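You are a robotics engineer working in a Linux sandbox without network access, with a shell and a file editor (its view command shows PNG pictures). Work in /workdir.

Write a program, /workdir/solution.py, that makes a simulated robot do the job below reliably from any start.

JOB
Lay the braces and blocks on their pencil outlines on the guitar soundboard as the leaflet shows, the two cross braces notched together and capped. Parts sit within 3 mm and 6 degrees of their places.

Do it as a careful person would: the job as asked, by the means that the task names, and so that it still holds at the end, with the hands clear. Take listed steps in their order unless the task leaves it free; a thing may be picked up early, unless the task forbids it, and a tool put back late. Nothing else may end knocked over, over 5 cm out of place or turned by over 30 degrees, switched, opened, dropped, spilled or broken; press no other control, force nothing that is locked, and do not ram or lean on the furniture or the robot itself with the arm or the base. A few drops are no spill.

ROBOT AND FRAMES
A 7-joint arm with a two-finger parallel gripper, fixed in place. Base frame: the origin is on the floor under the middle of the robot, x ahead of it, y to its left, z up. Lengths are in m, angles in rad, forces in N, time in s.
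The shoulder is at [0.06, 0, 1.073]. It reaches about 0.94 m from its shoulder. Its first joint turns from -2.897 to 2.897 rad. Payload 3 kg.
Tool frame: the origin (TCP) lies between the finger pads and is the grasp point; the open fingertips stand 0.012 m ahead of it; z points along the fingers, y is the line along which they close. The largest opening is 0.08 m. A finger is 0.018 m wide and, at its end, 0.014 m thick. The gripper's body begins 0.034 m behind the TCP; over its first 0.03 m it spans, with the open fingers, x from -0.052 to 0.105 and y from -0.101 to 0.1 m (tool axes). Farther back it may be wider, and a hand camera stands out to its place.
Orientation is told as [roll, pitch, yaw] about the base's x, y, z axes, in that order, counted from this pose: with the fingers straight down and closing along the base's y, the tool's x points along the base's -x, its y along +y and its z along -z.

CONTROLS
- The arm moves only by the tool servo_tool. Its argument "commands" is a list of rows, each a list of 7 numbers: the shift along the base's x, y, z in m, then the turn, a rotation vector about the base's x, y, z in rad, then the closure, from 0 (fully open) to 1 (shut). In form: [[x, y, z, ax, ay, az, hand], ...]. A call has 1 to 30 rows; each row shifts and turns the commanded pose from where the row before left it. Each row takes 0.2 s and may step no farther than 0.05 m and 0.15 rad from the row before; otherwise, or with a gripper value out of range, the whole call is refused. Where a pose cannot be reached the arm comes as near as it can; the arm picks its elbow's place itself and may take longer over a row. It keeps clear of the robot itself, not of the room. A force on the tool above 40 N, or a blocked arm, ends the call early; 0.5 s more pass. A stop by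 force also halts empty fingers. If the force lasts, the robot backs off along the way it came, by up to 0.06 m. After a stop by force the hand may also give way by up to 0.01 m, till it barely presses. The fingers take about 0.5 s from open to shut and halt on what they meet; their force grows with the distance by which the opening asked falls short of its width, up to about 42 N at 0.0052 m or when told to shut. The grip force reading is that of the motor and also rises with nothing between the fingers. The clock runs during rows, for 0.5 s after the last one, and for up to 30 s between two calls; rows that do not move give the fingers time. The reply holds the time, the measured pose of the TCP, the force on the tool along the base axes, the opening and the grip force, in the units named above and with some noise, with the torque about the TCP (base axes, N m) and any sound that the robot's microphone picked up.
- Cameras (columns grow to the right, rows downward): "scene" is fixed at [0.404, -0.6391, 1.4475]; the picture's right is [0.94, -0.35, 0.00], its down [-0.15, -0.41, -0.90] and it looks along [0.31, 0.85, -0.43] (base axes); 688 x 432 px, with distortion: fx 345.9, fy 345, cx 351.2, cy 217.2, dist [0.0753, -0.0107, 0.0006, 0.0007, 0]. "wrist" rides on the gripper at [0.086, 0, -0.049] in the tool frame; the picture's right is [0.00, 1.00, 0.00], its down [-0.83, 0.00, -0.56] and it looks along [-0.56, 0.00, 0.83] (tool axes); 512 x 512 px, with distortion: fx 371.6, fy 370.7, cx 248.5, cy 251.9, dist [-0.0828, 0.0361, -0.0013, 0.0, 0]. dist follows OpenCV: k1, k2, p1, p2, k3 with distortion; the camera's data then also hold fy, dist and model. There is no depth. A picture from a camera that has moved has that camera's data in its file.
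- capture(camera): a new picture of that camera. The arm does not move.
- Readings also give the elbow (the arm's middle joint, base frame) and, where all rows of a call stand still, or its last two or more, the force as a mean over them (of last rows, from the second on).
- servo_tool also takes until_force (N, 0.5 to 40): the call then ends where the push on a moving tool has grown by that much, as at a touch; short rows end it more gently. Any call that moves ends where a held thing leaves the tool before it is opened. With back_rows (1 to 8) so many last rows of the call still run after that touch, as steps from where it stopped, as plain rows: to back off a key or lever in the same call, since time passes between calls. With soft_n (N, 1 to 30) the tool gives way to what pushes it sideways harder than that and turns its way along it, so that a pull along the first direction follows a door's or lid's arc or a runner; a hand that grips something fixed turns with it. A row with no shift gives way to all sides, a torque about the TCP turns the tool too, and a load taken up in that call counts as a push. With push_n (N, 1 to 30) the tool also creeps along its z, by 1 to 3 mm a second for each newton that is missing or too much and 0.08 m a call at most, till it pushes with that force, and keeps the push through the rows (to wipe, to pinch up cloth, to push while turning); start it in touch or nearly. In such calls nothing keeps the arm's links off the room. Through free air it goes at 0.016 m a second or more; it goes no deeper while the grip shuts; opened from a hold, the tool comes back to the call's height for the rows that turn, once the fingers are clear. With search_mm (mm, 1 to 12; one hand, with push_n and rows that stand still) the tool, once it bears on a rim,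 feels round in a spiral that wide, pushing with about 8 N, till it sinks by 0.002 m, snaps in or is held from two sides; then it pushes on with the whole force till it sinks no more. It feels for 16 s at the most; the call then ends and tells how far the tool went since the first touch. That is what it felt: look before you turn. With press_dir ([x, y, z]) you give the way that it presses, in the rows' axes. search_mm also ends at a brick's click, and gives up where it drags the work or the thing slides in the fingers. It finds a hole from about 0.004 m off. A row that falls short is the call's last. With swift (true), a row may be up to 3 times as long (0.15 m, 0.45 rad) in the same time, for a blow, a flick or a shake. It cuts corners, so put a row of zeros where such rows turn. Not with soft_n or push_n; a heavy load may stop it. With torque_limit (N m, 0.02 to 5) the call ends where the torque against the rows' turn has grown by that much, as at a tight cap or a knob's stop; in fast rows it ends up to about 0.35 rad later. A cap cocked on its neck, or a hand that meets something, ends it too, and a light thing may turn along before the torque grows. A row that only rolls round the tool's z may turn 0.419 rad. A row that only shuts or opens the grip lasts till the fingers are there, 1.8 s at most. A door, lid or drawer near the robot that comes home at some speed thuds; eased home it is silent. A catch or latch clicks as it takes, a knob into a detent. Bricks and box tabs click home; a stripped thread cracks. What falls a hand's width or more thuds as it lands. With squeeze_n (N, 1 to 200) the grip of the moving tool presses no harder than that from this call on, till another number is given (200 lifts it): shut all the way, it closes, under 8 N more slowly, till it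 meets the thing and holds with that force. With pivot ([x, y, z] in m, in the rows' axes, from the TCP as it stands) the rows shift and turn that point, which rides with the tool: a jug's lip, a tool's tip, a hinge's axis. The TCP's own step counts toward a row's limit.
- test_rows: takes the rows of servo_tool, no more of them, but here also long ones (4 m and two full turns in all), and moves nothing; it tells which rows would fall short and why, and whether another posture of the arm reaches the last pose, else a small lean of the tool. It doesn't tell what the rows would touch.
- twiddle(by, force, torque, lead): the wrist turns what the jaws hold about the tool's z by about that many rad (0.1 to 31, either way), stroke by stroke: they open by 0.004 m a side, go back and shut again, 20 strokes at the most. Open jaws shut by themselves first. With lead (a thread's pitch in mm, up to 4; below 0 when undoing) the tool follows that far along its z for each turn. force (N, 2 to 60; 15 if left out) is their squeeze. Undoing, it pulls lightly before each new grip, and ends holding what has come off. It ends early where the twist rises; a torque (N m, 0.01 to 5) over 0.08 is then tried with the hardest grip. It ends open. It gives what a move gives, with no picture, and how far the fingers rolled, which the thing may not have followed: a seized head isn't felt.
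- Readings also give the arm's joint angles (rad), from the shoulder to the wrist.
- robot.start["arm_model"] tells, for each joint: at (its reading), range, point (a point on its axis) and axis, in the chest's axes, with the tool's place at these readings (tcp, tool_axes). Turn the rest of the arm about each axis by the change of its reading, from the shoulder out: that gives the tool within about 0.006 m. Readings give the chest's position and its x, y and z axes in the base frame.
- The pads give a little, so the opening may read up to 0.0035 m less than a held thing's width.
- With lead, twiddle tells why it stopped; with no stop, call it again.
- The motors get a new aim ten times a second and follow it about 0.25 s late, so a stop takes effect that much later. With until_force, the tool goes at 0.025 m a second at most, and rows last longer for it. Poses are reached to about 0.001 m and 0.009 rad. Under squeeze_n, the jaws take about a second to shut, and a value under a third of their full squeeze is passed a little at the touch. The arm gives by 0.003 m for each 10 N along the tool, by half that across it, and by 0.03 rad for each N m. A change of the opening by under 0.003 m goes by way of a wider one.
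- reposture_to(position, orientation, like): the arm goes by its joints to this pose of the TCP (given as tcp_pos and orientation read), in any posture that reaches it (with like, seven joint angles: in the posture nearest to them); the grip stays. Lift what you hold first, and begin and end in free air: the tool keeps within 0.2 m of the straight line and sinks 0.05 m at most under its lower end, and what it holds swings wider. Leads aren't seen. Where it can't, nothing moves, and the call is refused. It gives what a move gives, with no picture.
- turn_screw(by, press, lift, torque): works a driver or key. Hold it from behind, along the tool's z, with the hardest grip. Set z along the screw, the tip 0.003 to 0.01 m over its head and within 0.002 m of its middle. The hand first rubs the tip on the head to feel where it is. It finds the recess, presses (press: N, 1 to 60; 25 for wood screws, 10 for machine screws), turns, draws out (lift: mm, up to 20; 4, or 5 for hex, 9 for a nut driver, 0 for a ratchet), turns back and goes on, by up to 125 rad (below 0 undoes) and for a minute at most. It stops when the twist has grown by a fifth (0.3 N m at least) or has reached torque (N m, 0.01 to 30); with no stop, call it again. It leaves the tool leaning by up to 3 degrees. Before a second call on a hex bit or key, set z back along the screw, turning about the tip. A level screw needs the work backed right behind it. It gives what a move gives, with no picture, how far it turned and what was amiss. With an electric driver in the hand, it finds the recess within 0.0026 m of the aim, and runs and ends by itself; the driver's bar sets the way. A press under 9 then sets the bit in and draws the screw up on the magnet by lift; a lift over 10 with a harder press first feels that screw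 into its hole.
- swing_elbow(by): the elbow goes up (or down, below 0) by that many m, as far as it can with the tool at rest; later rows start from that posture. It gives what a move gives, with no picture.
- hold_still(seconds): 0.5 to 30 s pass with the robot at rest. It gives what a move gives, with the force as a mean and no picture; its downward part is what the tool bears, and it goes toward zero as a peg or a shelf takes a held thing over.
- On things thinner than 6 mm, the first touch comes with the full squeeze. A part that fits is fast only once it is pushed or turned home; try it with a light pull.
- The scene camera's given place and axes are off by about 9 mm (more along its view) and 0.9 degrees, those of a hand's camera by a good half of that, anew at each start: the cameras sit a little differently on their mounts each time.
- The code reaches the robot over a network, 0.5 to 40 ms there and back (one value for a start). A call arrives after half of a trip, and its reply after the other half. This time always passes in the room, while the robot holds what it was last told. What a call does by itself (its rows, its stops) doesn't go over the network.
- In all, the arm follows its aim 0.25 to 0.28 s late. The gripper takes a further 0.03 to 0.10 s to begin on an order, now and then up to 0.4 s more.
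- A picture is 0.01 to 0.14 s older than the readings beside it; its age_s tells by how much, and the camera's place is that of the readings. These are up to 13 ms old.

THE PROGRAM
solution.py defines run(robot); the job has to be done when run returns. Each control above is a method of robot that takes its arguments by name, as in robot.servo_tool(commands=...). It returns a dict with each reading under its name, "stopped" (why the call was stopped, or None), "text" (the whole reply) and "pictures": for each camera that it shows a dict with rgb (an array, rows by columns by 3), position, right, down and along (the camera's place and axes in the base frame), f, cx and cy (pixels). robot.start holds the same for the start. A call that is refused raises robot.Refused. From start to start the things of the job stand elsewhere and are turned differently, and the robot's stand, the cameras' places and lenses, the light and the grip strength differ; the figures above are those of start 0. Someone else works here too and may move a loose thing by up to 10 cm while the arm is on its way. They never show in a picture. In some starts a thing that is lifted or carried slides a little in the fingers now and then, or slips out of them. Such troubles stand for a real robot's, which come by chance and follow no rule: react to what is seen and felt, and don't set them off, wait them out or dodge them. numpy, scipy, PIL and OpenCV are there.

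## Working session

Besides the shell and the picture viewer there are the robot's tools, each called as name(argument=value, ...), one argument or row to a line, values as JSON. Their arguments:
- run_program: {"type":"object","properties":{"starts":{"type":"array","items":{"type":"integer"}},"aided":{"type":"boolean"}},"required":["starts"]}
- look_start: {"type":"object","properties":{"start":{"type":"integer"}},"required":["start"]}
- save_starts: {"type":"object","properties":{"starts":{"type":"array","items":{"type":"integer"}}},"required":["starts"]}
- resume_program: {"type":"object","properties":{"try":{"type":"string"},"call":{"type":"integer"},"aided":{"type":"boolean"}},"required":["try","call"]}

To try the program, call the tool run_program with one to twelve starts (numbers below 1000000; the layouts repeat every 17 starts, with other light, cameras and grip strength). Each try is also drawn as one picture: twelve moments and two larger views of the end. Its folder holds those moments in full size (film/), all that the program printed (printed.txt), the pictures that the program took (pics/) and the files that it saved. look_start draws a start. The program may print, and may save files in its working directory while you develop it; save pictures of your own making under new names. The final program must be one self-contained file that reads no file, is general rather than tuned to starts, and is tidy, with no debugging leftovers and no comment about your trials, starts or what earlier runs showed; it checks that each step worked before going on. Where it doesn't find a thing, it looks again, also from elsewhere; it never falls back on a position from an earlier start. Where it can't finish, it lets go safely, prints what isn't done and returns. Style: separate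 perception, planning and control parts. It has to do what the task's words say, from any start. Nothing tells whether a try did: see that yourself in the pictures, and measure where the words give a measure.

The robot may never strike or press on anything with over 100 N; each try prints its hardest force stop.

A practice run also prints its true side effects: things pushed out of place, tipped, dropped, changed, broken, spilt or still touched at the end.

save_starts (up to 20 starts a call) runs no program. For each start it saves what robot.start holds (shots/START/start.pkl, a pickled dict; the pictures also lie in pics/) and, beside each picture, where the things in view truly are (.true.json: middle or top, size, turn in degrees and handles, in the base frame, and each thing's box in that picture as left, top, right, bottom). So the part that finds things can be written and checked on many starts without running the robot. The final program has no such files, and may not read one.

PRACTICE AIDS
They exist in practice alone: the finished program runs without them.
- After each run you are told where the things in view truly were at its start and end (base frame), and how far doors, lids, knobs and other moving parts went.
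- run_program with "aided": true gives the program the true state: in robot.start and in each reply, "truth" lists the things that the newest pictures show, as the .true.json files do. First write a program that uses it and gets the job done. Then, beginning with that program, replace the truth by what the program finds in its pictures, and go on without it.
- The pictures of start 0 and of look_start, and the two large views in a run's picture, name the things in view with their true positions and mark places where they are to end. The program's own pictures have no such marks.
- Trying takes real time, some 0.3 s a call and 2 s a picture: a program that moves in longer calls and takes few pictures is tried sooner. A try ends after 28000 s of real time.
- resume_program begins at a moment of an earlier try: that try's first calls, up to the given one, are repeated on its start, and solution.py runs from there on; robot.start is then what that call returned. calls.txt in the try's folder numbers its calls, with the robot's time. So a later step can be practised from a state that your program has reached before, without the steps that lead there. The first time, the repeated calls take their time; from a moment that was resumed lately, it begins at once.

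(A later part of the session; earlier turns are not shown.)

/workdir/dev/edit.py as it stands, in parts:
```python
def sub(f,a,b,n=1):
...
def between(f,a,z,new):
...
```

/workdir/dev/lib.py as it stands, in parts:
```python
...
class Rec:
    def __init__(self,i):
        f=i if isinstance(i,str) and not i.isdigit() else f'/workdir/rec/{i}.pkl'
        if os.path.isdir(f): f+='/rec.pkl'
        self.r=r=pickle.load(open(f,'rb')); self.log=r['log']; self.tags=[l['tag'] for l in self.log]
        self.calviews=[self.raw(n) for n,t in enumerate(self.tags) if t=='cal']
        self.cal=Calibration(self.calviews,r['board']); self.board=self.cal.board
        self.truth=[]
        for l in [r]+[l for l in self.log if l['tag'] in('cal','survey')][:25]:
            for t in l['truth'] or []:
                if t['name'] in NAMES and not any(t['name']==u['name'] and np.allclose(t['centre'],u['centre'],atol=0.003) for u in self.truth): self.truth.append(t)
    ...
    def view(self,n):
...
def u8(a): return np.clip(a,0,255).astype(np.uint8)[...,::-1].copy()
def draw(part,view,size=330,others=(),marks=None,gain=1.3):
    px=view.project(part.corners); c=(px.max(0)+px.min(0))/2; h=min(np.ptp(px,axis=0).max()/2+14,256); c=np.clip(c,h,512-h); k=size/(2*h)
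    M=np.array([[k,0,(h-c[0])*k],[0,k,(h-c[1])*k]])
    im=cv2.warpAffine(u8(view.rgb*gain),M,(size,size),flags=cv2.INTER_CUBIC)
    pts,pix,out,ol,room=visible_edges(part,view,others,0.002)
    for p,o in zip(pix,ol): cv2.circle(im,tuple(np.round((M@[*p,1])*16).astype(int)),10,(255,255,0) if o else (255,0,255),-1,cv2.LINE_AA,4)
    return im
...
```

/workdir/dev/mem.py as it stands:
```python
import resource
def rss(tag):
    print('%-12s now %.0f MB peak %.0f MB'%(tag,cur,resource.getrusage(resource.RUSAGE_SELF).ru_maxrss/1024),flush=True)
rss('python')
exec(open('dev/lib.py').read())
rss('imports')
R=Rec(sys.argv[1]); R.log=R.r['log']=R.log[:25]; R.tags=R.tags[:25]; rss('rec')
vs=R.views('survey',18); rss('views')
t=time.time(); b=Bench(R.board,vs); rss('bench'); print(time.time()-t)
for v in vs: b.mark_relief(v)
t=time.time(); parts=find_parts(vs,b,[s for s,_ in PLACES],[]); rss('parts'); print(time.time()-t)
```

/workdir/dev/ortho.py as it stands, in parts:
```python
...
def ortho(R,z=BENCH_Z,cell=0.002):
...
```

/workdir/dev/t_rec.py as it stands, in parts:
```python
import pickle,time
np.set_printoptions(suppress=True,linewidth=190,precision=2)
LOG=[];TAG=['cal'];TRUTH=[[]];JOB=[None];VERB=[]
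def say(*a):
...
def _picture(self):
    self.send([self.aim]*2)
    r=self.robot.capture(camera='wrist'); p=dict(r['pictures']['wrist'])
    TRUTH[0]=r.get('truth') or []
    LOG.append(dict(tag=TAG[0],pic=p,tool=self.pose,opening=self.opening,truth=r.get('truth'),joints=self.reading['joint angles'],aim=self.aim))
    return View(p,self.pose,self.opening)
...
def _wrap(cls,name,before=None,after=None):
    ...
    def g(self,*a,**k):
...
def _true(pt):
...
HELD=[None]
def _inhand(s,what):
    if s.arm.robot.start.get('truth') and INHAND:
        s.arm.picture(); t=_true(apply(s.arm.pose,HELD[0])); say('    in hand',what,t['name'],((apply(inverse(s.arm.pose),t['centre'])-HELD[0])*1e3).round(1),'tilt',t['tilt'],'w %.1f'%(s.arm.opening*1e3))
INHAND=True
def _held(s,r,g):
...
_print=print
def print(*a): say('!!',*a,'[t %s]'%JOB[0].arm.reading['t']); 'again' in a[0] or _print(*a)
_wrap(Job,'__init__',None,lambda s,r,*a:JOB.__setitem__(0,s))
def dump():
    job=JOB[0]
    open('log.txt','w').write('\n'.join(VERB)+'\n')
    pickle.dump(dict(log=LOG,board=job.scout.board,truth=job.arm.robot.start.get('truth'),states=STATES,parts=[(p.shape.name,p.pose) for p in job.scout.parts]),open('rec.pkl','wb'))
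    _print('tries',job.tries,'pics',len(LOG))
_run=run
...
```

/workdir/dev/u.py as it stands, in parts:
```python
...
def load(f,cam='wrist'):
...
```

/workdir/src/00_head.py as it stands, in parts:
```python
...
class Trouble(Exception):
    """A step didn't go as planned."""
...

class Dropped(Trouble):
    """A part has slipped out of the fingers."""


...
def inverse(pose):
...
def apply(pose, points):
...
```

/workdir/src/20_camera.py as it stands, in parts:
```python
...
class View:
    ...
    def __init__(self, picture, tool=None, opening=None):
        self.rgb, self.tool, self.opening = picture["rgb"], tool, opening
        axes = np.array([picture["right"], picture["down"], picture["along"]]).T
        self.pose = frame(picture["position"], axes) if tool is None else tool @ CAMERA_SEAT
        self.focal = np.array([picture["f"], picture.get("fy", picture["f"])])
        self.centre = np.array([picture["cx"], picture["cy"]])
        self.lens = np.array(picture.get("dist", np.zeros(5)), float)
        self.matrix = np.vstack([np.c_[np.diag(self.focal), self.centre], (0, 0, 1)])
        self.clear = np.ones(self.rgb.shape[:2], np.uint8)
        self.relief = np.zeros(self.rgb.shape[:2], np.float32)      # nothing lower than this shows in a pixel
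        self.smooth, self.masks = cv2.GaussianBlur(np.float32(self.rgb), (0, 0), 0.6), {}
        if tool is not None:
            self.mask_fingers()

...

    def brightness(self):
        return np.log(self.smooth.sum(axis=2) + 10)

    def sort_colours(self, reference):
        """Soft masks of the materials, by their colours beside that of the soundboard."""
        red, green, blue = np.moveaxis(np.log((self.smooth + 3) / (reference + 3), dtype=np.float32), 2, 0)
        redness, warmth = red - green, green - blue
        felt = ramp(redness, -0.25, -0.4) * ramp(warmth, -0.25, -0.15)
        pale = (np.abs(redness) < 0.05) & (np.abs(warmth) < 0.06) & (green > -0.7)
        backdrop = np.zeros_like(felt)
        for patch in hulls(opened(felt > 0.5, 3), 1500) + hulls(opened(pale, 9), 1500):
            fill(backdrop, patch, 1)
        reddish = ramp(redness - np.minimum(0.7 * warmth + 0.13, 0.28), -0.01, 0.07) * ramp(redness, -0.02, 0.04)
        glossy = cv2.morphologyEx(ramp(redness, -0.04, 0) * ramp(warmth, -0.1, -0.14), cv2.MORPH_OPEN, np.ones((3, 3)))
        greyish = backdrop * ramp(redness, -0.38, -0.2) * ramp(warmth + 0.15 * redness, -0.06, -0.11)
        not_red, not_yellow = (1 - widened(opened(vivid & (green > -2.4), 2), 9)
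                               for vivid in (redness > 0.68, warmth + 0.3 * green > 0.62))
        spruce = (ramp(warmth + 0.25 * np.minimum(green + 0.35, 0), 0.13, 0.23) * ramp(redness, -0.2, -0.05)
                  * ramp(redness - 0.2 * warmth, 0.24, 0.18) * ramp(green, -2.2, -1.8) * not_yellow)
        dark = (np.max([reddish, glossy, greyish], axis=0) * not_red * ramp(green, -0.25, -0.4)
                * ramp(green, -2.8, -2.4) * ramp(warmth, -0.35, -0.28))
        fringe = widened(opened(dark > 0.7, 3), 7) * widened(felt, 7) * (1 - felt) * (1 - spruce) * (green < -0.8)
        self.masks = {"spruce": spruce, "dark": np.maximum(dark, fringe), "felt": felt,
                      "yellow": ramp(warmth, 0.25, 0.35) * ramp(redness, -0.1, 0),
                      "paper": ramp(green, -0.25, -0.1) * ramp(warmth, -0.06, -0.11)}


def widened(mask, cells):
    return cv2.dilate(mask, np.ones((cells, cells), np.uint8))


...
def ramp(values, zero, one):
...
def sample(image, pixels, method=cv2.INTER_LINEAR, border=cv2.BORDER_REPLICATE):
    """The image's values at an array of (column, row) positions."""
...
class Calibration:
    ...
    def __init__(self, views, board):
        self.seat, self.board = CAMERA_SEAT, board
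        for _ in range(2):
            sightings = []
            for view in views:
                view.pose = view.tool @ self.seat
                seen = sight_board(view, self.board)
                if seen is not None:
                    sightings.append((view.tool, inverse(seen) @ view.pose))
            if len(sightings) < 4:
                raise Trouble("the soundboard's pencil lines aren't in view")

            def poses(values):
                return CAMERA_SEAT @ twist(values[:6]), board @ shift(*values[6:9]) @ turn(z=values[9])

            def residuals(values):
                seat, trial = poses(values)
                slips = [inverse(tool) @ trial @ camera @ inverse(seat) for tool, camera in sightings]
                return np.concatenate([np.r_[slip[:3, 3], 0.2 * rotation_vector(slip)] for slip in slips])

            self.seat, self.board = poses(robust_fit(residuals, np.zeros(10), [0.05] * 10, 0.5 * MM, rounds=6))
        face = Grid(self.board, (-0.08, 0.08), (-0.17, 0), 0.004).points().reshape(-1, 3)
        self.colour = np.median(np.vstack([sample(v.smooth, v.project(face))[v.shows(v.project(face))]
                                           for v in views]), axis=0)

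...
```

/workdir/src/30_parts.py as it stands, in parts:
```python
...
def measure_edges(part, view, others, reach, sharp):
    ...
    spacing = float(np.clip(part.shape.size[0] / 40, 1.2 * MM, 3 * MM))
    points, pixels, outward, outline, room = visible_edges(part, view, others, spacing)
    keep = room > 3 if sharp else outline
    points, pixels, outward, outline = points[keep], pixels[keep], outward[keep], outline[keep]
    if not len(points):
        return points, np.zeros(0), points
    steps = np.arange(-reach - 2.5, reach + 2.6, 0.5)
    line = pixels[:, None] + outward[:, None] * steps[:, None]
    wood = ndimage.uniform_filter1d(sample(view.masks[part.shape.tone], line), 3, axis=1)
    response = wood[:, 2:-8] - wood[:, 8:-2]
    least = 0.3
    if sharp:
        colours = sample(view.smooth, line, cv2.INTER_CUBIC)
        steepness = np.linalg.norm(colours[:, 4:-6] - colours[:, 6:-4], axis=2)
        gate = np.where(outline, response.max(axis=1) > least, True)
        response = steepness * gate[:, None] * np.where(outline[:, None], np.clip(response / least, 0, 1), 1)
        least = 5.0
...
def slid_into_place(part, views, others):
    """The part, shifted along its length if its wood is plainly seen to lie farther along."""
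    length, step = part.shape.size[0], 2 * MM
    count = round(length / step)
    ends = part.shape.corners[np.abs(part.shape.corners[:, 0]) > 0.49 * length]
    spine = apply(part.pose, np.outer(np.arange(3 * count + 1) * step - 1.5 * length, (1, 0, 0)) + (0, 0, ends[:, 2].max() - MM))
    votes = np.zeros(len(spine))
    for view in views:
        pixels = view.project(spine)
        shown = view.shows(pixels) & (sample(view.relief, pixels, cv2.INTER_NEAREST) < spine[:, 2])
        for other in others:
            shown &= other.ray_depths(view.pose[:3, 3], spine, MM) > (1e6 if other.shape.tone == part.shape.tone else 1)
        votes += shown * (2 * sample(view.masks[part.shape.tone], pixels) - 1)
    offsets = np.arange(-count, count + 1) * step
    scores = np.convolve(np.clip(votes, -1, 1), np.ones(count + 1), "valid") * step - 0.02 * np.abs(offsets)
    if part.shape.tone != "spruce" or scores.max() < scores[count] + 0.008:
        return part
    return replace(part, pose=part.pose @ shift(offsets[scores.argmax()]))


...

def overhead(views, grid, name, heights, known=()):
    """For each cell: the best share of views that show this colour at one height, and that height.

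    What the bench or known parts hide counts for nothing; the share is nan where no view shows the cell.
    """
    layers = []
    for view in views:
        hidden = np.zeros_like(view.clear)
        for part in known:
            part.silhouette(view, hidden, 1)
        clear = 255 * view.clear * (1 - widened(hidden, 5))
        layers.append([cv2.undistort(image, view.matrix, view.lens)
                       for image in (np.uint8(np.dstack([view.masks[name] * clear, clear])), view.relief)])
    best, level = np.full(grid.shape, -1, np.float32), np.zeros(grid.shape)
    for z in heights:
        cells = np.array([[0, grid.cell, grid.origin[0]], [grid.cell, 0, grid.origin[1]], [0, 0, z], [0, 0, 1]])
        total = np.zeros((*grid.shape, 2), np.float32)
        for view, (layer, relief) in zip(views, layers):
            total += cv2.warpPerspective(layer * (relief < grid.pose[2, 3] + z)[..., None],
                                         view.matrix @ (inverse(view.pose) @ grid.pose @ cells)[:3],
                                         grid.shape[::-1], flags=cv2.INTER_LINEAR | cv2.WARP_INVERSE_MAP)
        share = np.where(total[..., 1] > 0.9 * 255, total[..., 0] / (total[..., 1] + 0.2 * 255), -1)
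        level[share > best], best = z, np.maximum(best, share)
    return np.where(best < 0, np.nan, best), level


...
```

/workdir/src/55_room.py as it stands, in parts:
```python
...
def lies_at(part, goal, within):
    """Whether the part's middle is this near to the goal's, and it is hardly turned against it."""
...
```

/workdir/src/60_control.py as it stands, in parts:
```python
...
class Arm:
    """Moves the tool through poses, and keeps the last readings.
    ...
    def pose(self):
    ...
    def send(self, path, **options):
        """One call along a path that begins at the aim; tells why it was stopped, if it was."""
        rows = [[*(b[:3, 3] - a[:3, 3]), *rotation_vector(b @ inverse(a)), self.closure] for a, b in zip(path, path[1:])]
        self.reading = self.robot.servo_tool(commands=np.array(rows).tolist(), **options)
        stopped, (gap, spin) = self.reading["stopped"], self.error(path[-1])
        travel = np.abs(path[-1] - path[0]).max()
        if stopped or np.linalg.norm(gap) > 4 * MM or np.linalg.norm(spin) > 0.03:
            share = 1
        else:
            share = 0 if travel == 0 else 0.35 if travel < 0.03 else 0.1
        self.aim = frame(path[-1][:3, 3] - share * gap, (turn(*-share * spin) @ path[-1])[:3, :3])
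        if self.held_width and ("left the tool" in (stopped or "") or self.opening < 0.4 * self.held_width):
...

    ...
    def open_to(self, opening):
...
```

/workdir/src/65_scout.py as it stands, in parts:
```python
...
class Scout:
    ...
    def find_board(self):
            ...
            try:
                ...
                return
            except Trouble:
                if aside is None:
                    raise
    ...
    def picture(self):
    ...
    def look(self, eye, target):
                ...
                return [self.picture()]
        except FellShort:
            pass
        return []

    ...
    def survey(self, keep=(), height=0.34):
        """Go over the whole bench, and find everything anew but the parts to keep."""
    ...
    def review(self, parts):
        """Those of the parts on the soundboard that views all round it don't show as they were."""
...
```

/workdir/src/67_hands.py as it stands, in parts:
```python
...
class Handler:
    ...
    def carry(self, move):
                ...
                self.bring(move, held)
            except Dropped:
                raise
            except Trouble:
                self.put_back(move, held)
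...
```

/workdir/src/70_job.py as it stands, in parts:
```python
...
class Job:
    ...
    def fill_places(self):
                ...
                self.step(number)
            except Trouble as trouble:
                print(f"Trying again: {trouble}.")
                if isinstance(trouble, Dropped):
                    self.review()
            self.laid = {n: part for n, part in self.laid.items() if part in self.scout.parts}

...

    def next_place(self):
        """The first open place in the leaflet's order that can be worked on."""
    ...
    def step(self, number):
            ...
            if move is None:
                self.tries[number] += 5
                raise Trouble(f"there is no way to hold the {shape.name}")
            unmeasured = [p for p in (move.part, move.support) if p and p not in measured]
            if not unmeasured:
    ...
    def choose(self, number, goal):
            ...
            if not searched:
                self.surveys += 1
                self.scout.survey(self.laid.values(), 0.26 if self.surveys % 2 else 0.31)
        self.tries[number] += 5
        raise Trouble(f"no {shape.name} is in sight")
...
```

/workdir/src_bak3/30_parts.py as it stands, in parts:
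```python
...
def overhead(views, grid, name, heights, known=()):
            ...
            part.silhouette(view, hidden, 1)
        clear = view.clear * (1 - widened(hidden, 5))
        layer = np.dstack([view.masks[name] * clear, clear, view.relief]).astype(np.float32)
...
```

```bash
cd /workdir && cat > /tmp/e2.py <<'E'
exec(open('dev/edit.py').read())
f='src/20_camera.py'
sub(f,'self.rgb, self.tool, self.opening = picture["rgb"], tool, opening','self.tool, self.opening = tool, opening')
between(f,'        self.clear = np.ones(self.rgb','        if tool is not None:','''        self.smooth, self.masks = cv2.GaussianBlur(np.float32(picture["rgb"]), (0, 0), 0.6), {}
        self.clear = np.ones(self.smooth.shape[:2], np.uint8)
        self.relief = np.zeros(self.clear.shape, np.float32)        # nothing lower than this shows in a pixel
''')
sub(f,'''    def brightness(self):''','''    def amount(self, material, pixels):
        return sample(self.masks[material], pixels) / 255

    def brightness(self):''')
between(f,'        self.masks = {"spruce"','\n\ndef widened','''        masks = {"spruce": spruce, "dark": np.maximum(dark, fringe), "felt": felt,
                 "yellow": ramp(warmth, 0.25, 0.35) * ramp(redness, -0.1, 0),
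                 "paper": ramp(green, -0.25, -0.1) * ramp(warmth, -0.06, -0.11)}
        self.masks = {material: np.uint8(255 * mask) for material, mask in masks.items()}
''')
f='src/30_parts.py'
sub(f,'sample(view.masks[part.shape.tone], line)','view.amount(part.shape.tone, line)')
sub(f,'sample(view.masks[part.shape.tone], pixels)','view.amount(part.shape.tone, pixels)')
sub(f,'clear = 255 * view.clear * (1 - widened(hidden, 5))','clear = view.clear * (1 - widened(hidden, 5))')
sub(f,'np.uint8(np.dstack([view.masks[name] * clear, clear]))','np.dstack([view.masks[material] * clear, 255 * clear])')
sub(f,'def overhead(views, grid, name, heights','def overhead(views, grid, material, heights')
sub(f,'show this colour at one height','show this material at one height')
f='src/00_head.py'
sub(f,'class Dropped(Trouble):','class Dropped(Exception):')
f='src/60_control.py'
sub(f,'''        self.reading = self.robot.servo_tool(commands=np.array(rows).tolist(), **options)
''','''        try:
            self.reading = self.robot.servo_tool(commands=np.array(rows).tolist(), **options)
        except self.robot.Refused as refusal:
            raise Trouble(f"a move was refused: {refusal}") from refusal
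''')
f='src/65_scout.py'
sub(f,'''        except FellShort:
            pass
        return []''','''        except Trouble as trouble:
            print(f"Leaving out a view: {trouble}.")
        return []''')
f='src/67_hands.py'
sub(f,'''            except Dropped:
                raise
            except Trouble:''','''            except Trouble:''')
sub(f,'''        except FellShort:
            place = shift''','''        except Trouble:
            place = shift''')
f='src/70_job.py'
sub(f,'''            except Trouble as trouble:
                print(f"Trying again: {trouble}.")
                if isinstance(trouble, Dropped):
                    self.review()
''','''            except (Trouble, Dropped) as trouble:
                print(f"Trying again: {trouble}.")
                if isinstance(trouble, Dropped):
                    self.review()
''')
sub(f,'''                self.tries[number] += 5
                raise Trouble(f"there is no way''','''                self.tries[number] += 5
                self.survey_again()
                raise Trouble(f"there is no way''')
sub(f,'''                self.surveys += 1
                self.scout.survey(self.laid.values(), 0.26 if self.surveys % 2 else 0.31)
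''','''                self.survey_again()
''')
sub(f,'''    def next_place(self):''','''    def survey_again(self):
        """Find the loose parts anew, from other places than the last time."""
        self.surveys += 1
        self.scout.survey(self.laid.values(), 0.26 if self.surveys % 2 else 0.31)

    def next_place(self):''')
f='dev/t_rec.py'
sub(f,'''    LOG.append(dict(tag=TAG[0],pic=p,tool=self.pose,opening=self.opening,truth=r.get('truth'),joints=self.reading['joint angles'],aim=self.aim))''',
'''    LOG.append(dict(tag=TAG[0],pic=None,tool=self.pose,opening=self.opening,truth=r.get('truth'),joints=self.reading['joint angles'],aim=self.aim))
    with open('pics.pkl','ab') as f: pickle.dump(p,f)''')
sub(f,"t=_true(apply(s.arm.pose,HELD[0])); say(","t=_true(apply(s.arm.pose,HELD[0])); t and say(")
sub(f,"'again' in a[0] or _print(*a)","'again' in a[0] or 'Leaving' in a[0] or _print(*a)")
sub(f,"_print('tries',job.tries,'pics',len(LOG))","_print('tries',job.tries,'pics',len(LOG),'MB',resource.getrusage(resource.RUSAGE_SELF).ru_maxrss//1024,'cpu',round(time.process_time()))")
sub(f,"import pickle,time","import pickle,time,resource")
sub(f,"INHAND=True","INHAND=False")
f='dev/lib.py'
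sub(f,"self.tags=[l['tag'] for l in self.log]\n","""self.tags=[l['tag'] for l in self.log]
        if self.log[0]['pic'] is None:
            with open(os.path.dirname(f)+'/pics.pkl','rb') as g:
                for l in self.log: l['pic']=pickle.load(g)
""")
sub(f,"u8(view.rgb*gain)","u8(view.smooth*gain)")
sub('dev/ortho.py','v.rgb','v.smooth')
E
python3 /tmp/e2.py && python3 dev/mem.py 5 && cat > dev/t_drop.py <<'E'

_rng=np.random.default_rng()
DROP=[False];DROPPED={}
def _arm_drop(s,g):
    n=DROPPED.get(g.part.shape.name,0)
    DROP[0]=n<1 and not lies_at(g.part,g.goal,0.02) and _rng.random()<P_DROP.get(g.part.shape.name,P_ELSE)
    if DROP[0]: DROPPED[g.part.shape.name]=n+1
P_DROP={};P_ELSE=0.22
_wrap(Handler,'carry',_arm_drop)
_travel=Arm.travel
def _drop_travel(self,route,step=0.045):
    if DROP[0] and self.held_width:
        DROP[0]=False
        poses=[self.aim]+list(route); way=[p for a,b in zip(poses,poses[1:]) for p in between(a,b,0.01,0.1)]
        k=int(_rng.integers(1,len(way)+1))
        _travel(self,way[:k:6]+[way[k-1]],step)
        say('   TESTDROP at',(apply(inverse(JOB[0].scout.board),self.pose[:3,3])*1e3).round())
        self.open_to(self.opening+0.006)
        raise Dropped('test drop')
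    return _travel(self,route,step)
Arm.travel=_drop_travel
E
timeout 300 python3 dev/det.py q 5 9 | grep -v fits; dev/build.sh dev/t_rec.py dev/t_drop.py
```

```text
python       now 11 MB peak 11 MB
imports      now 83 MB peak 83 MB
rec          now 130 MB peak 130 MB
views        now 192 MB peak 192 MB
bench        now 193 MB peak 208 MB
1.191002607345581
parts        now 206 MB peak 226 MB
27.35965323448181
5 17 t 1.3 28.7 [(array([ 0.002, -0.353]), 180.0), (array([0.002, 0.337]), 180.0)]
9 17 t 1.4 21.5 [(array([-0.005,  0.332]), 180.0), (array([ 0.002, -0.352]), 180.0)]
   BAD short soundhole block -> short soundhole block [-1.6 -0.4  3.2] tilt 21.8 0 yaw -3.6 fit 0.60 seen 1.3
   BAD long tone bar -> long tone bar [3.7 2.5 4.6] tilt 91.3 0 yaw -2.1 fit 0.65 seen 1.9
```

run_program(
  starts=[34,38,39,40,41,42,43,45,46,47,49,50],
  aided=true,
)

```text
start 34: the program ran to its end; ended at 2158 s after 1553 calls; force stops 0; side effects: br neck on the floor; picture: runs/018_start34/film.png
truly, at the start (base frame, m): rosewood bridge plate middle [0.371, 0.586, 0.762], turned -46.0 degrees; wide flat brace middle [0.329, 0.609, 0.762], turned 44.0 degrees; soundhole strip middle [0.233, 0.518, 0.763], turned 44.0 degrees; soundhole strip middle [0.183, 0.47, 0.763], turned 44.0 degrees; short soundhole block middle [0.21, 0.464, 0.756], turned 50.0 degrees; lower cross brace middle [0.128, 0.643, 0.756], turned 6.0 degrees; upper cross brace middle [0.244, 0.597, 0.759], turned 44.0 degrees; rosewood lap cap middle [0.274, 0.493, 0.762], turned 44.0 degrees; thick upper bar middle [0.866, -0.012, 0.756], turned 127.0 degrees; long tone bar middle [0.804, 0.104, 0.758], turned 45.0 degrees; long tone bar middle [0.88, 0.231, 0.755], turned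 -138.0 degrees; neck block middle [0.75, -0.105, 0.768], turned -172.0 degrees; tail block middle [0.602, -0.028, 0.768], turned 28.0 degrees; finger brace middle [0.782, 0.218, 0.757], turned 45.0 degrees; finger brace middle [0.725, 0.161, 0.757], turned 45.0 degrees; finger brace middle [0.669, 0.105, 0.757], turned 45.0 degrees
truly, at the end (base frame, m): rosewood bridge plate middle [0.531, 0.297, 0.766], turned -45.0 degrees; wide flat brace middle [0.39, 0.438, 0.766], turned 45.0 degrees; soundhole strip middle [0.466, 0.434, 0.767], turned 135.0 degrees; soundhole strip middle [0.393, 0.361, 0.767], turned 135.0 degrees; lower cross brace middle [0.521, 0.336, 0.771], turned 3.0 degrees; upper cross brace middle [0.492, 0.307, 0.771], turned -93.0 degrees; rosewood lap cap middle [0.494, 0.335, 0.781], turned 3.0 degrees; thick upper bar middle [0.406, 0.421, 0.772], turned -135.0 degrees; long tone bar middle [0.582, 0.261, 0.77], turned 33.0 degrees; long tone bar middle [0.586, 0.218, 0.77], turned 30.0 degrees; tail block middle [0.631, 0.196, 0.792], turned -45.0 degrees; finger brace middle [0.596, 0.37, 0.769], turned 93.0 degrees; finger brace middle [0.553, 0.368, 0.769], turned 93.0 degrees; finger brace middle [0.459, 0.274, 0.769], turned -3.0 degrees; finger brace middle [0.457, 0.233, 0.769], turned -3.0 degrees; guitar soundboard middle [0.499, 0.329, 0.753], turned -45.0 degrees
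Not laid: neck block
tries [2, 2, 2, 2, 6, 2, 3, 2, 2, 2, 3, 2, 3, 2, 2, 25, 3] pics 311 MB 345 cpu 377

start 38: the program ran to its end; ended at 2184 s after 1564 calls; force stops 0; side effects: none; picture: runs/018_start38/film.png
truly, at the start (base frame, m): rosewood bridge plate middle [0.632, 0.362, 0.762], turned -88.0 degrees; wide flat brace middle [0.615, 0.407, 0.762], turned 2.0 degrees; soundhole strip middle [0.484, 0.402, 0.763], turned 2.0 degrees; soundhole strip middle [0.414, 0.399, 0.763], turned 2.0 degrees; short soundhole block middle [0.387, 0.539, 0.744], turned -178.0 degrees; lower cross brace middle [0.508, 0.476, 0.76], turned -5.0 degrees; upper cross brace middle [0.518, 0.575, 0.747], turned -177.0 degrees; rosewood lap cap middle [0.497, 0.356, 0.762], turned 2.0 degrees; thick upper bar middle [0.592, -0.337, 0.76], turned 0.0 degrees; long tone bar middle [0.592, -0.295, 0.758], turned 0.0 degrees; long tone bar middle [0.592, -0.253, 0.758], turned 0.0 degrees; neck block middle [0.396, -0.303, 0.78], turned 61.0 degrees; tail block middle [0.74, -0.229, 0.768], turned -90.0 degrees; finger brace middle [0.657, -0.199, 0.757], turned 0.0 degrees; finger brace middle [0.577, -0.199, 0.757], turned 0.0 degrees; finger brace middle [0.497, -0.199, 0.757], turned 0.0 degrees
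truly, at the end (base frame, m): rosewood bridge plate middle [0.535, 0.034, 0.766], turned -90.0 degrees; soundhole strip middle [0.587, 0.178, 0.767], turned 90.0 degrees; soundhole strip middle [0.483, 0.178, 0.767], turned 90.0 degrees; short soundhole block middle [0.535, 0.114, 0.768], turned 180.0 degrees; lower cross brace middle [0.556, 0.069, 0.771], turned -42.0 degrees; upper cross brace middle [0.514, 0.07, 0.771], turned -138.0 degrees; rosewood lap cap middle [0.535, 0.088, 0.781], turned -42.0 degrees; thick upper bar middle [0.535, 0.211, 0.772], turned 0.0 degrees; long tone bar middle [0.518, -0.059, 0.77], turned -15.0 degrees; long tone bar middle [0.546, -0.026, 0.77], turned -12.0 degrees; neck block middle [0.536, 0.262, 0.792], turned 90.0 degrees; tail block middle [0.535, -0.107, 0.792], turned -90.0 degrees; finger brace middle [0.633, 0.042, 0.769], turned 48.0 degrees; finger brace middle [0.602, 0.07, 0.769], turned 48.0 degrees; finger brace middle [0.468, 0.07, 0.769], turned -48.0 degrees; finger brace middle [0.437, 0.042, 0.769], turned -48.0 degrees
Not laid: wide flat brace
tries [25, 5, 2, 2, 2, 2, 2, 2, 2, 3, 3, 3, 2, 3, 2, 3, 2] pics 321 MB 334 cpu 475

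start 39: the program ran to its end; ended at 1818 s after 1253 calls; force stops 0; side effects: none; picture: runs/018_start39/film.png
truly, at the start (base frame, m): rosewood bridge plate middle [0.522, 0.207, 0.762], turned -90.0 degrees; wide flat brace middle [0.507, 0.253, 0.762], turned 0.0 degrees; soundhole strip middle [0.375, 0.253, 0.763], turned 0.0 degrees; soundhole strip middle [0.305, 0.253, 0.763], turned 0.0 degrees; short soundhole block middle [0.468, 0.499, 0.744], turned 54.0 degrees; lower cross brace middle [0.437, 0.347, 0.759], turned 0.0 degrees; upper cross brace middle [0.504, 0.285, 0.759], turned 3.0 degrees; rosewood lap cap middle [0.387, 0.207, 0.762], turned 0.0 degrees; thick upper bar middle [0.546, -0.462, 0.76], turned 160.0 degrees; long tone bar middle [0.643, -0.275, 0.746], turned -96.0 degrees; long tone bar middle [0.492, -0.403, 0.758], turned 0.0 degrees; neck block middle [0.305, -0.436, 0.78], turned -15.0 degrees; tail block middle [0.351, -0.567, 0.768], turned 129.0 degrees; finger brace middle [0.557, -0.349, 0.757], turned 0.0 degrees; finger brace middle [0.477, -0.349, 0.757], turned 0.0 degrees; finger brace middle [0.397, -0.349, 0.757], turned 0.0 degrees
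truly, at the end (base frame, m): rosewood bridge plate middle [0.435, -0.116, 0.766], turned -90.0 degrees; wide flat brace middle [0.435, 0.084, 0.766], turned 0.0 degrees; soundhole strip middle [0.487, 0.028, 0.767], turned 90.0 degrees; soundhole strip middle [0.383, 0.028, 0.767], turned 90.0 degrees; short soundhole block middle [0.435, -0.036, 0.768], turned 0.0 degrees; lower cross brace middle [0.456, -0.08, 0.771], turned -42.0 degrees; upper cross brace middle [0.415, -0.08, 0.771], turned -138.0 degrees; rosewood lap cap middle [0.435, -0.062, 0.781], turned -42.0 degrees; thick upper bar middle [0.435, 0.061, 0.772], turned -180.0 degrees; long tone bar middle [0.418, -0.211, 0.77], turned 165.0 degrees; long tone bar middle [0.446, -0.177, 0.77], turned 168.0 degrees; neck block middle [0.436, 0.112, 0.792], turned 90.0 degrees; tail block middle [0.436, -0.257, 0.792], turned -90.0 degrees; finger brace middle [0.533, -0.109, 0.769], turned 48.0 degrees; finger brace middle [0.501, -0.08, 0.769], turned 48.0 degrees; finger brace middle [0.368, -0.08, 0.769], turned -48.0 degrees
All parts lie on their outlines.
tries [2, 2, 2, 2, 2, 3, 3, 2, 3, 6, 2, 2, 2, 2, 2, 2, 3] pics 216 MB 258 cpu 231

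start 40: the program ran to its end; ended at 3172 s after 2252 calls; force stops 0; side effects: none; picture: runs/018_start40/film.png
truly, at the start (base frame, m): rosewood bridge plate middle [0.563, 0.262, 0.762], turned -97.0 degrees; wide flat brace middle [0.554, 0.31, 0.762], turned -7.0 degrees; soundhole strip middle [0.423, 0.326, 0.763], turned -7.0 degrees; soundhole strip middle [0.353, 0.334, 0.763], turned -7.0 degrees; short soundhole block middle [0.296, 0.105, 0.744], turned -134.0 degrees; lower cross brace middle [0.571, 0.454, 0.748], turned 162.0 degrees; upper cross brace middle [0.506, 0.391, 0.759], turned 180.0 degrees; rosewood lap cap middle [0.429, 0.279, 0.762], turned -7.0 degrees; thick upper bar middle [0.551, -0.447, 0.76], turned -174.0 degrees; long tone bar middle [0.542, -0.395, 0.758], turned 0.0 degrees; long tone bar middle [0.498, -0.35, 0.758], turned -3.0 degrees; neck block middle [0.373, -0.483, 0.776], turned -138.0 degrees; tail block middle [0.283, -0.37, 0.749], turned 0.0 degrees; finger brace middle [0.607, -0.299, 0.757], turned 0.0 degrees; finger brace middle [0.527, -0.299, 0.757], turned 0.0 degrees; finger brace middle [0.447, -0.299, 0.757], turned 0.0 degrees
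truly, at the end (base frame, m): rosewood bridge plate middle [0.485, -0.066, 0.766], turned -90.0 degrees; wide flat brace middle [0.484, 0.134, 0.766], turned 0.0 degrees; soundhole strip middle [0.433, 0.078, 0.767], turned -90.0 degrees; soundhole strip middle [0.537, 0.078, 0.767], turned 90.0 degrees; short soundhole block middle [0.485, 0.014, 0.768], turned -180.0 degrees; lower cross brace middle [0.506, -0.03, 0.771], turned -43.0 degrees; upper cross brace middle [0.465, -0.03, 0.771], turned -138.0 degrees; rosewood lap cap middle [0.485, -0.012, 0.781], turned -42.0 degrees; thick upper bar middle [0.485, 0.111, 0.772], turned 180.0 degrees; long tone bar middle [0.468, -0.16, 0.77], turned -15.0 degrees; long tone bar middle [0.496, -0.127, 0.77], turned -12.0 degrees; neck block middle [0.485, 0.162, 0.792], turned -90.0 degrees; tail block middle [0.282, -0.37, 0.749], turned 0.0 degrees; finger brace middle [0.602, -0.251, 0.745], turned 9.0 degrees; finger brace middle [0.527, -0.299, 0.757], turned 0.0 degrees; finger brace middle [0.418, -0.031, 0.769], turned -48.0 degrees
Not laid: finger brace, finger brace, tail block
tries [2, 2, 2, 6, 2, 15, 2, 3, 2, 2, 2, 25, 24, 2, 2, 2, 24] pics 524 MB 396 cpu 915

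start 41: the program ran to its end; ended at 3023 s after 2118 calls; force stops 0; side effects: none; picture: runs/018_start41/film.png
truly, at the start (base frame, m): rosewood bridge plate middle [0.329, 0.622, 0.762], turned -45.0 degrees; wide flat brace middle [0.286, 0.643, 0.762], turned 45.0 degrees; soundhole strip middle [0.192, 0.55, 0.763], turned 45.0 degrees; soundhole strip middle [0.143, 0.501, 0.763], turned 45.0 degrees; short soundhole block middle [0.344, 0.22, 0.744], turned 74.0 degrees; lower cross brace middle [0.11, 0.723, 0.748], turned 26.0 degrees; upper cross brace middle [0.186, 0.648, 0.759], turned 39.0 degrees; rosewood lap cap middle [0.233, 0.526, 0.762], turned 45.0 degrees; thick upper bar middle [0.798, 0.11, 0.76], turned 45.0 degrees; long tone bar middle [0.769, 0.139, 0.758], turned 45.0 degrees; long tone bar middle [0.569, -0.013, 0.743], turned -39.0 degrees; neck block middle [0.814, 0.006, 0.768], turned 20.0 degrees; tail block middle [0.765, -0.041, 0.768], turned -113.0 degrees; finger brace middle [0.747, 0.253, 0.757], turned 45.0 degrees; finger brace middle [0.69, 0.197, 0.757], turned 45.0 degrees; finger brace middle [0.634, 0.14, 0.757], turned 45.0 degrees
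truly, at the end (base frame, m): rosewood bridge plate middle [0.496, 0.331, 0.766], turned -45.0 degrees; wide flat brace middle [0.354, 0.474, 0.766], turned 45.0 degrees; soundhole strip middle [0.431, 0.47, 0.767], turned 135.0 degrees; soundhole strip middle [0.356, 0.398, 0.767], turned 135.0 degrees; short soundhole block middle [0.439, 0.388, 0.768], turned 45.0 degrees; lower cross brace middle [0.486, 0.371, 0.771], turned 2.0 degrees; upper cross brace middle [0.456, 0.342, 0.771], turned -93.0 degrees; rosewood lap cap middle [0.458, 0.37, 0.781], turned 3.0 degrees; thick upper bar middle [0.371, 0.457, 0.772], turned 45.0 degrees; long tone bar middle [0.546, 0.296, 0.77], turned 32.0 degrees; long tone bar middle [0.55, 0.253, 0.77], turned -150.0 degrees; neck block middle [0.335, 0.493, 0.792], turned -45.0 degrees; tail block middle [0.596, 0.232, 0.792], turned 135.0 degrees; finger brace middle [0.56, 0.406, 0.769], turned 93.0 degrees; finger brace middle [0.518, 0.403, 0.769], turned 93.0 degrees; finger brace middle [0.423, 0.309, 0.769], turned -3.0 degrees
All parts lie on their outlines.
tries [2, 2, 2, 2, 2, 2, 6, 2, 3, 2, 6, 3, 2, 4, 2, 10, 7] pics 400 MB 367 cpu 409

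start 42: the program ran to its end; ended at 2029 s after 1434 calls; force stops 0; side effects: none; picture: runs/018_start42/film.png
truly, at the start (base frame, m): rosewood bridge plate middle [0.696, 0.375, 0.762], turned -87.0 degrees; wide flat brace middle [0.679, 0.421, 0.762], turned 3.0 degrees; soundhole strip middle [0.547, 0.413, 0.763], turned 3.0 degrees; soundhole strip middle [0.477, 0.409, 0.763], turned 3.0 degrees; short soundhole block middle [0.678, 0.501, 0.756], turned 81.0 degrees; lower cross brace middle [0.406, 0.449, 0.748], turned 89.0 degrees; upper cross brace middle [0.546, 0.596, 0.756], turned 67.0 degrees; rosewood lap cap middle [0.562, 0.368, 0.762], turned 3.0 degrees; thick upper bar middle [0.642, -0.337, 0.76], turned 0.0 degrees; long tone bar middle [0.642, -0.295, 0.758], turned 0.0 degrees; long tone bar middle [0.642, -0.253, 0.758], turned 0.0 degrees; neck block middle [0.497, -0.38, 0.776], turned 142.0 degrees; tail block middle [0.591, -0.428, 0.768], turned 21.0 degrees; finger brace middle [0.707, -0.199, 0.757], turned 0.0 degrees; finger brace middle [0.627, -0.199, 0.757], turned 0.0 degrees; finger brace middle [0.547, -0.199, 0.757], turned 0.0 degrees
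truly, at the end (base frame, m): 
All parts lie on their outlines.
tries [2, 2, 2, 2, 2, 2, 2, 2, 2, 3, 2, 2, 2, 2, 2, 7, 5] pics 266 MB 334 cpu 270

start 43: the program ran to its end; ended at 2018 s after 1403 calls; force stops 0; side effects: none; picture: runs/018_start43/film.png
truly, at the start (base frame, m): rosewood bridge plate middle [0.292, 0.648, 0.762], turned -45.0 degrees; wide flat brace middle [0.249, 0.67, 0.762], turned 45.0 degrees; soundhole strip middle [0.155, 0.578, 0.763], turned 45.0 degrees; soundhole strip middle [0.105, 0.528, 0.763], turned 45.0 degrees; short soundhole block middle [0.081, 0.674, 0.756], turned -138.0 degrees; lower cross brace middle [0.108, 0.775, 0.748], turned -135.0 degrees; upper cross brace middle [0.164, 0.657, 0.759], turned 45.0 degrees; rosewood lap cap middle [0.196, 0.553, 0.762], turned 45.0 degrees; thick upper bar middle [0.614, 0.154, 0.76], turned 44.0 degrees; long tone bar middle [0.733, 0.175, 0.758], turned 45.0 degrees; long tone bar middle [0.562, 0.013, 0.746], turned 132.0 degrees; neck block middle [0.71, -0.013, 0.768], turned -154.0 degrees; tail block middle [0.65, 0.071, 0.78], turned 29.0 degrees; finger brace middle [0.711, 0.288, 0.757], turned 45.0 degrees; finger brace middle [0.655, 0.232, 0.757], turned 45.0 degrees; finger brace middle [0.598, 0.175, 0.757], turned 45.0 degrees
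truly, at the end (base frame, m): rosewood bridge plate middle [0.461, 0.367, 0.766], turned -45.0 degrees; wide flat brace middle [0.319, 0.508, 0.766], turned 45.0 degrees; soundhole strip middle [0.396, 0.505, 0.767], turned 135.0 degrees; soundhole strip middle [0.322, 0.432, 0.767], turned 135.0 degrees; short soundhole block middle [0.404, 0.424, 0.768], turned -135.0 degrees; lower cross brace middle [0.45, 0.407, 0.771], turned 3.0 degrees; upper cross brace middle [0.421, 0.378, 0.771], turned -93.0 degrees; rosewood lap cap middle [0.422, 0.406, 0.781], turned 3.0 degrees; thick upper bar middle [0.335, 0.492, 0.772], turned 45.0 degrees; long tone bar middle [0.511, 0.332, 0.77], turned 33.0 degrees; long tone bar middle [0.515, 0.288, 0.77], turned 30.0 degrees; neck block middle [0.299, 0.528, 0.792], turned 135.0 degrees; tail block middle [0.559, 0.267, 0.792], turned -45.0 degrees; finger brace middle [0.386, 0.303, 0.769], turned 177.0 degrees; finger brace middle [0.524, 0.441, 0.769], turned -87.0 degrees; finger brace middle [0.482, 0.439, 0.769], turned 93.0 degrees
All parts lie on their outlines.
tries [2, 11, 2, 2, 2, 2, 2, 2, 2, 2, 4, 4, 2, 2, 2, 2, 3] pics 267 MB 314 cpu 361

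start 45: the program ran to its end; ended at 2346 s after 1720 calls; force stops 0; side effects: none; picture: runs/018_start45/film.png
truly, at the start (base frame, m): rosewood bridge plate middle [0.277, 0.643, 0.762], turned -48.0 degrees; wide flat brace middle [0.235, 0.667, 0.762], turned 42.0 degrees; soundhole strip middle [0.137, 0.578, 0.763], turned 42.0 degrees; soundhole strip middle [0.086, 0.531, 0.763], turned 42.0 degrees; short soundhole block middle [0.044, 0.596, 0.756], turned 27.0 degrees; lower cross brace middle [0.142, 0.764, 0.758], turned -163.0 degrees; upper cross brace middle [0.15, 0.657, 0.759], turned 42.0 degrees; rosewood lap cap middle [0.177, 0.552, 0.762], turned 42.0 degrees; thick upper bar middle [0.794, 0.048, 0.755], turned 144.0 degrees; long tone bar middle [0.733, 0.175, 0.758], turned 45.0 degrees; long tone bar middle [0.704, 0.204, 0.758], turned 45.0 degrees; neck block middle [0.716, -0.017, 0.768], turned 114.0 degrees; tail block middle [0.685, 0.338, 0.768], turned 135.0 degrees; finger brace middle [0.711, 0.288, 0.757], turned 45.0 degrees; finger brace middle [0.655, 0.232, 0.757], turned 45.0 degrees; finger brace middle [0.598, 0.175, 0.757], turned 45.0 degrees
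truly, at the end (base frame, m): rosewood bridge plate middle [0.461, 0.367, 0.766], turned -45.0 degrees; wide flat brace middle [0.319, 0.509, 0.766], turned 45.0 degrees; soundhole strip middle [0.395, 0.505, 0.767], turned 135.0 degrees; soundhole strip middle [0.322, 0.433, 0.767], turned 135.0 degrees; short soundhole block middle [0.404, 0.424, 0.768], turned 45.0 degrees; lower cross brace middle [0.45, 0.406, 0.771], turned 3.0 degrees; upper cross brace middle [0.421, 0.376, 0.771], turned -93.0 degrees; rosewood lap cap middle [0.236, 0.516, 0.763], turned 33.0 degrees; thick upper bar middle [0.335, 0.493, 0.772], turned -135.0 degrees; long tone bar middle [0.515, 0.288, 0.77], turned 30.0 degrees; long tone bar middle [0.511, 0.332, 0.77], turned 32.0 degrees; neck block middle [0.299, 0.529, 0.792], turned 135.0 degrees; tail block middle [0.56, 0.267, 0.792], turned 135.0 degrees; finger brace middle [0.524, 0.442, 0.769], turned 93.0 degrees; finger brace middle [0.386, 0.303, 0.769], turned -3.0 degrees; finger brace middle [0.482, 0.439, 0.769], turned 93.0 degrees
Not laid: lap cap
tries [2, 3, 2, 2, 2, 4, 4, 26, 2, 2, 2, 2, 5, 2, 2, 9, 3] pics 363 MB 341 cpu 508

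start 46: the program ran to its end; ended at 1912 s after 1321 calls; force stops 0; side effects: none; picture: runs/018_start46/film.png
truly, at the start (base frame, m): rosewood bridge plate middle [0.612, 0.317, 0.762], turned -92.0 degrees; wide flat brace middle [0.599, 0.364, 0.762], turned -2.0 degrees; soundhole strip middle [0.467, 0.369, 0.763], turned -2.0 degrees; soundhole strip middle [0.397, 0.372, 0.763], turned -2.0 degrees; short soundhole block middle [0.599, 0.484, 0.756], turned 148.0 degrees; lower cross brace middle [0.497, 0.538, 0.748], turned 6.0 degrees; upper cross brace middle [0.591, 0.394, 0.759], turned 0.0 degrees; rosewood lap cap middle [0.477, 0.323, 0.762], turned -2.0 degrees; thick upper bar middle [0.612, -0.387, 0.76], turned -4.0 degrees; long tone bar middle [0.592, -0.345, 0.758], turned 0.0 degrees; long tone bar middle [0.526, -0.29, 0.758], turned -180.0 degrees; neck block middle [0.528, -0.452, 0.768], turned -97.0 degrees; tail block middle [0.354, -0.121, 0.768], turned -178.0 degrees; finger brace middle [0.657, -0.249, 0.757], turned 0.0 degrees; finger brace middle [0.577, -0.249, 0.757], turned 0.0 degrees; finger brace middle [0.497, -0.249, 0.757], turned 0.0 degrees
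truly, at the end (base frame, m): 
All parts lie on their outlines.
tries [2, 3, 3, 3, 7, 2, 3, 2, 3, 3, 2, 2, 2, 2, 2, 2, 2] pics 245 MB 350 cpu 277

start 47: the program ran to its end; ended at 3159 s after 2245 calls; force stops 1, the hardest at 40 N; side effects: none; picture: runs/018_start47/film.png
truly, at the start (base frame, m): rosewood bridge plate middle [0.26, 0.731, 0.762], turned -36.0 degrees; wide flat brace middle [0.214, 0.746, 0.762], turned 54.0 degrees; soundhole strip middle [0.136, 0.64, 0.763], turned 54.0 degrees; soundhole strip middle [0.094, 0.584, 0.763], turned 54.0 degrees; short soundhole block middle [0.127, 0.531, 0.756], turned 27.0 degrees; lower cross brace middle [0.023, 0.73, 0.756], turned -145.0 degrees; upper cross brace middle [0.097, 0.691, 0.759], turned 54.0 degrees; rosewood lap cap middle [0.18, 0.623, 0.762], turned 54.0 degrees; thick upper bar middle [0.763, 0.145, 0.76], turned 45.0 degrees; long tone bar middle [0.774, -0.043, 0.746], turned 52.0 degrees; long tone bar middle [0.704, 0.204, 0.758], turned 45.0 degrees; neck block middle [0.582, -0.005, 0.777], turned 165.0 degrees; tail block middle [0.716, -0.011, 0.748], turned 113.0 degrees; finger brace middle [0.711, 0.288, 0.757], turned 45.0 degrees; finger brace middle [0.655, 0.232, 0.757], turned 45.0 degrees; finger brace middle [0.598, 0.175, 0.757], turned 45.0 degrees
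truly, at the end (base frame, m): 
All parts lie on their outlines.
tries [2, 2, 2, 2, 2, 2, 2, 3, 3, 4, 23, 3, 2, 2, 2, 2, 17] pics 447 MB 347 cpu 519

start 49: the program ran to its end; ended at 2987 s after 2123 calls; force stops 0; side effects: none; picture: runs/018_start49/film.png
truly, at the start (base frame, m): rosewood bridge plate middle [0.348, 0.632, 0.762], turned -45.0 degrees; wide flat brace middle [0.305, 0.654, 0.762], turned 45.0 degrees; soundhole strip middle [0.212, 0.56, 0.763], turned 45.0 degrees; soundhole strip middle [0.162, 0.511, 0.763], turned 45.0 degrees; short soundhole block middle [0.114, 0.456, 0.744], turned 58.0 degrees; lower cross brace middle [0.092, 0.682, 0.757], turned -48.0 degrees; upper cross brace middle [0.315, 0.739, 0.759], turned -140.0 degrees; rosewood lap cap middle [0.253, 0.536, 0.762], turned 45.0 degrees; thick upper bar middle [0.798, 0.11, 0.76], turned 45.0 degrees; long tone bar middle [0.769, 0.139, 0.758], turned 45.0 degrees; long tone bar middle [0.771, 0.208, 0.758], turned 31.0 degrees; neck block middle [0.783, -0.009, 0.754], turned -10.0 degrees; tail block middle [0.664, 0.037, 0.78], turned 133.0 degrees; finger brace middle [0.747, 0.253, 0.757], turned 45.0 degrees; finger brace middle [0.69, 0.197, 0.757], turned 45.0 degrees; finger brace middle [0.634, 0.14, 0.757], turned 45.0 degrees
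truly, at the end (base frame, m): rosewood bridge plate middle [0.496, 0.332, 0.766], turned -45.0 degrees; wide flat brace middle [0.354, 0.473, 0.766], turned 45.0 degrees; soundhole strip middle [0.432, 0.47, 0.767], turned 135.0 degrees; soundhole strip middle [0.357, 0.397, 0.767], turned 135.0 degrees; short soundhole block middle [0.222, 0.443, 0.744], turned 43.0 degrees; lower cross brace middle [0.486, 0.372, 0.771], turned 3.0 degrees; upper cross brace middle [0.456, 0.343, 0.771], turned -93.0 degrees; rosewood lap cap middle [0.284, 0.507, 0.742], turned 49.0 degrees; thick upper bar middle [0.371, 0.457, 0.772], turned 45.0 degrees; long tone bar middle [0.549, 0.253, 0.77], turned 30.0 degrees; long tone bar middle [0.546, 0.296, 0.77], turned 33.0 degrees; neck block middle [0.334, 0.492, 0.792], turned 135.0 degrees; tail block middle [0.596, 0.232, 0.792], turned 135.0 degrees; finger brace middle [0.56, 0.406, 0.769], turned 93.0 degrees; finger brace middle [0.518, 0.404, 0.769], turned 93.0 degrees; finger brace middle [0.423, 0.31, 0.769], turned -3.0 degrees
Not laid: short soundhole block, lap cap
tries [2, 2, 25, 2, 2, 3, 2, 24, 3, 2, 2, 2, 2, 2, 2, 4, 2] pics 475 MB 365 cpu 720

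start 50: the program ran to its end; ended at 2690 s after 1894 calls; force stops 0; side effects: none; picture: runs/018_start50/film.png
truly, at the start (base frame, m): rosewood bridge plate middle [0.572, 0.357, 0.762], turned -90.0 degrees; wide flat brace middle [0.557, 0.403, 0.762], turned 0.0 degrees; soundhole strip middle [0.425, 0.403, 0.763], turned 0.0 degrees; soundhole strip middle [0.355, 0.403, 0.763], turned 0.0 degrees; short soundhole block middle [0.329, 0.366, 0.756], turned 123.0 degrees; lower cross brace middle [0.475, 0.559, 0.748], turned -174.0 degrees; upper cross brace middle [0.592, 0.459, 0.759], turned 174.0 degrees; rosewood lap cap middle [0.437, 0.357, 0.762], turned 0.0 degrees; thick upper bar middle [0.483, -0.415, 0.756], turned -94.0 degrees; long tone bar middle [0.702, -0.236, 0.752], turned 108.0 degrees; long tone bar middle [0.446, -0.167, 0.758], turned -2.0 degrees; neck block middle [0.337, -0.293, 0.78], turned -172.0 degrees; tail block middle [0.349, -0.395, 0.768], turned -14.0 degrees; finger brace middle [0.607, -0.199, 0.757], turned 0.0 degrees; finger brace middle [0.527, -0.199, 0.757], turned 0.0 degrees; finger brace middle [0.447, -0.199, 0.757], turned 0.0 degrees
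truly, at the end (base frame, m): rosewood bridge plate middle [0.485, 0.034, 0.766], turned -90.0 degrees; wide flat brace middle [0.485, 0.234, 0.766], turned 0.0 degrees; soundhole strip middle [0.538, 0.178, 0.767], turned 90.0 degrees; soundhole strip middle [0.433, 0.178, 0.767], turned 90.0 degrees; short soundhole block middle [0.328, -0.242, 0.755], turned 5.0 degrees; lower cross brace middle [0.506, 0.069, 0.771], turned -43.0 degrees; upper cross brace middle [0.464, 0.069, 0.771], turned -138.0 degrees; rosewood lap cap middle [0.485, 0.088, 0.781], turned -42.0 degrees; thick upper bar middle [0.485, 0.211, 0.772], turned 0.0 degrees; long tone bar middle [0.468, -0.06, 0.77], turned -15.0 degrees; long tone bar middle [0.496, -0.027, 0.77], turned -12.0 degrees; neck block middle [0.485, 0.263, 0.792], turned -90.0 degrees; tail block middle [0.484, -0.106, 0.792], turned 90.0 degrees; finger brace middle [0.583, 0.042, 0.769], turned 48.0 degrees; finger brace middle [0.552, 0.07, 0.769], turned 48.0 degrees; finger brace middle [0.418, 0.069, 0.769], turned 132.0 degrees
Not laid: short soundhole block
tries [2, 2, 28, 2, 2, 2, 5, 2, 8, 2, 3, 2, 2, 2, 3, 2, 2] pics 372 MB 356 cpu 515
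```

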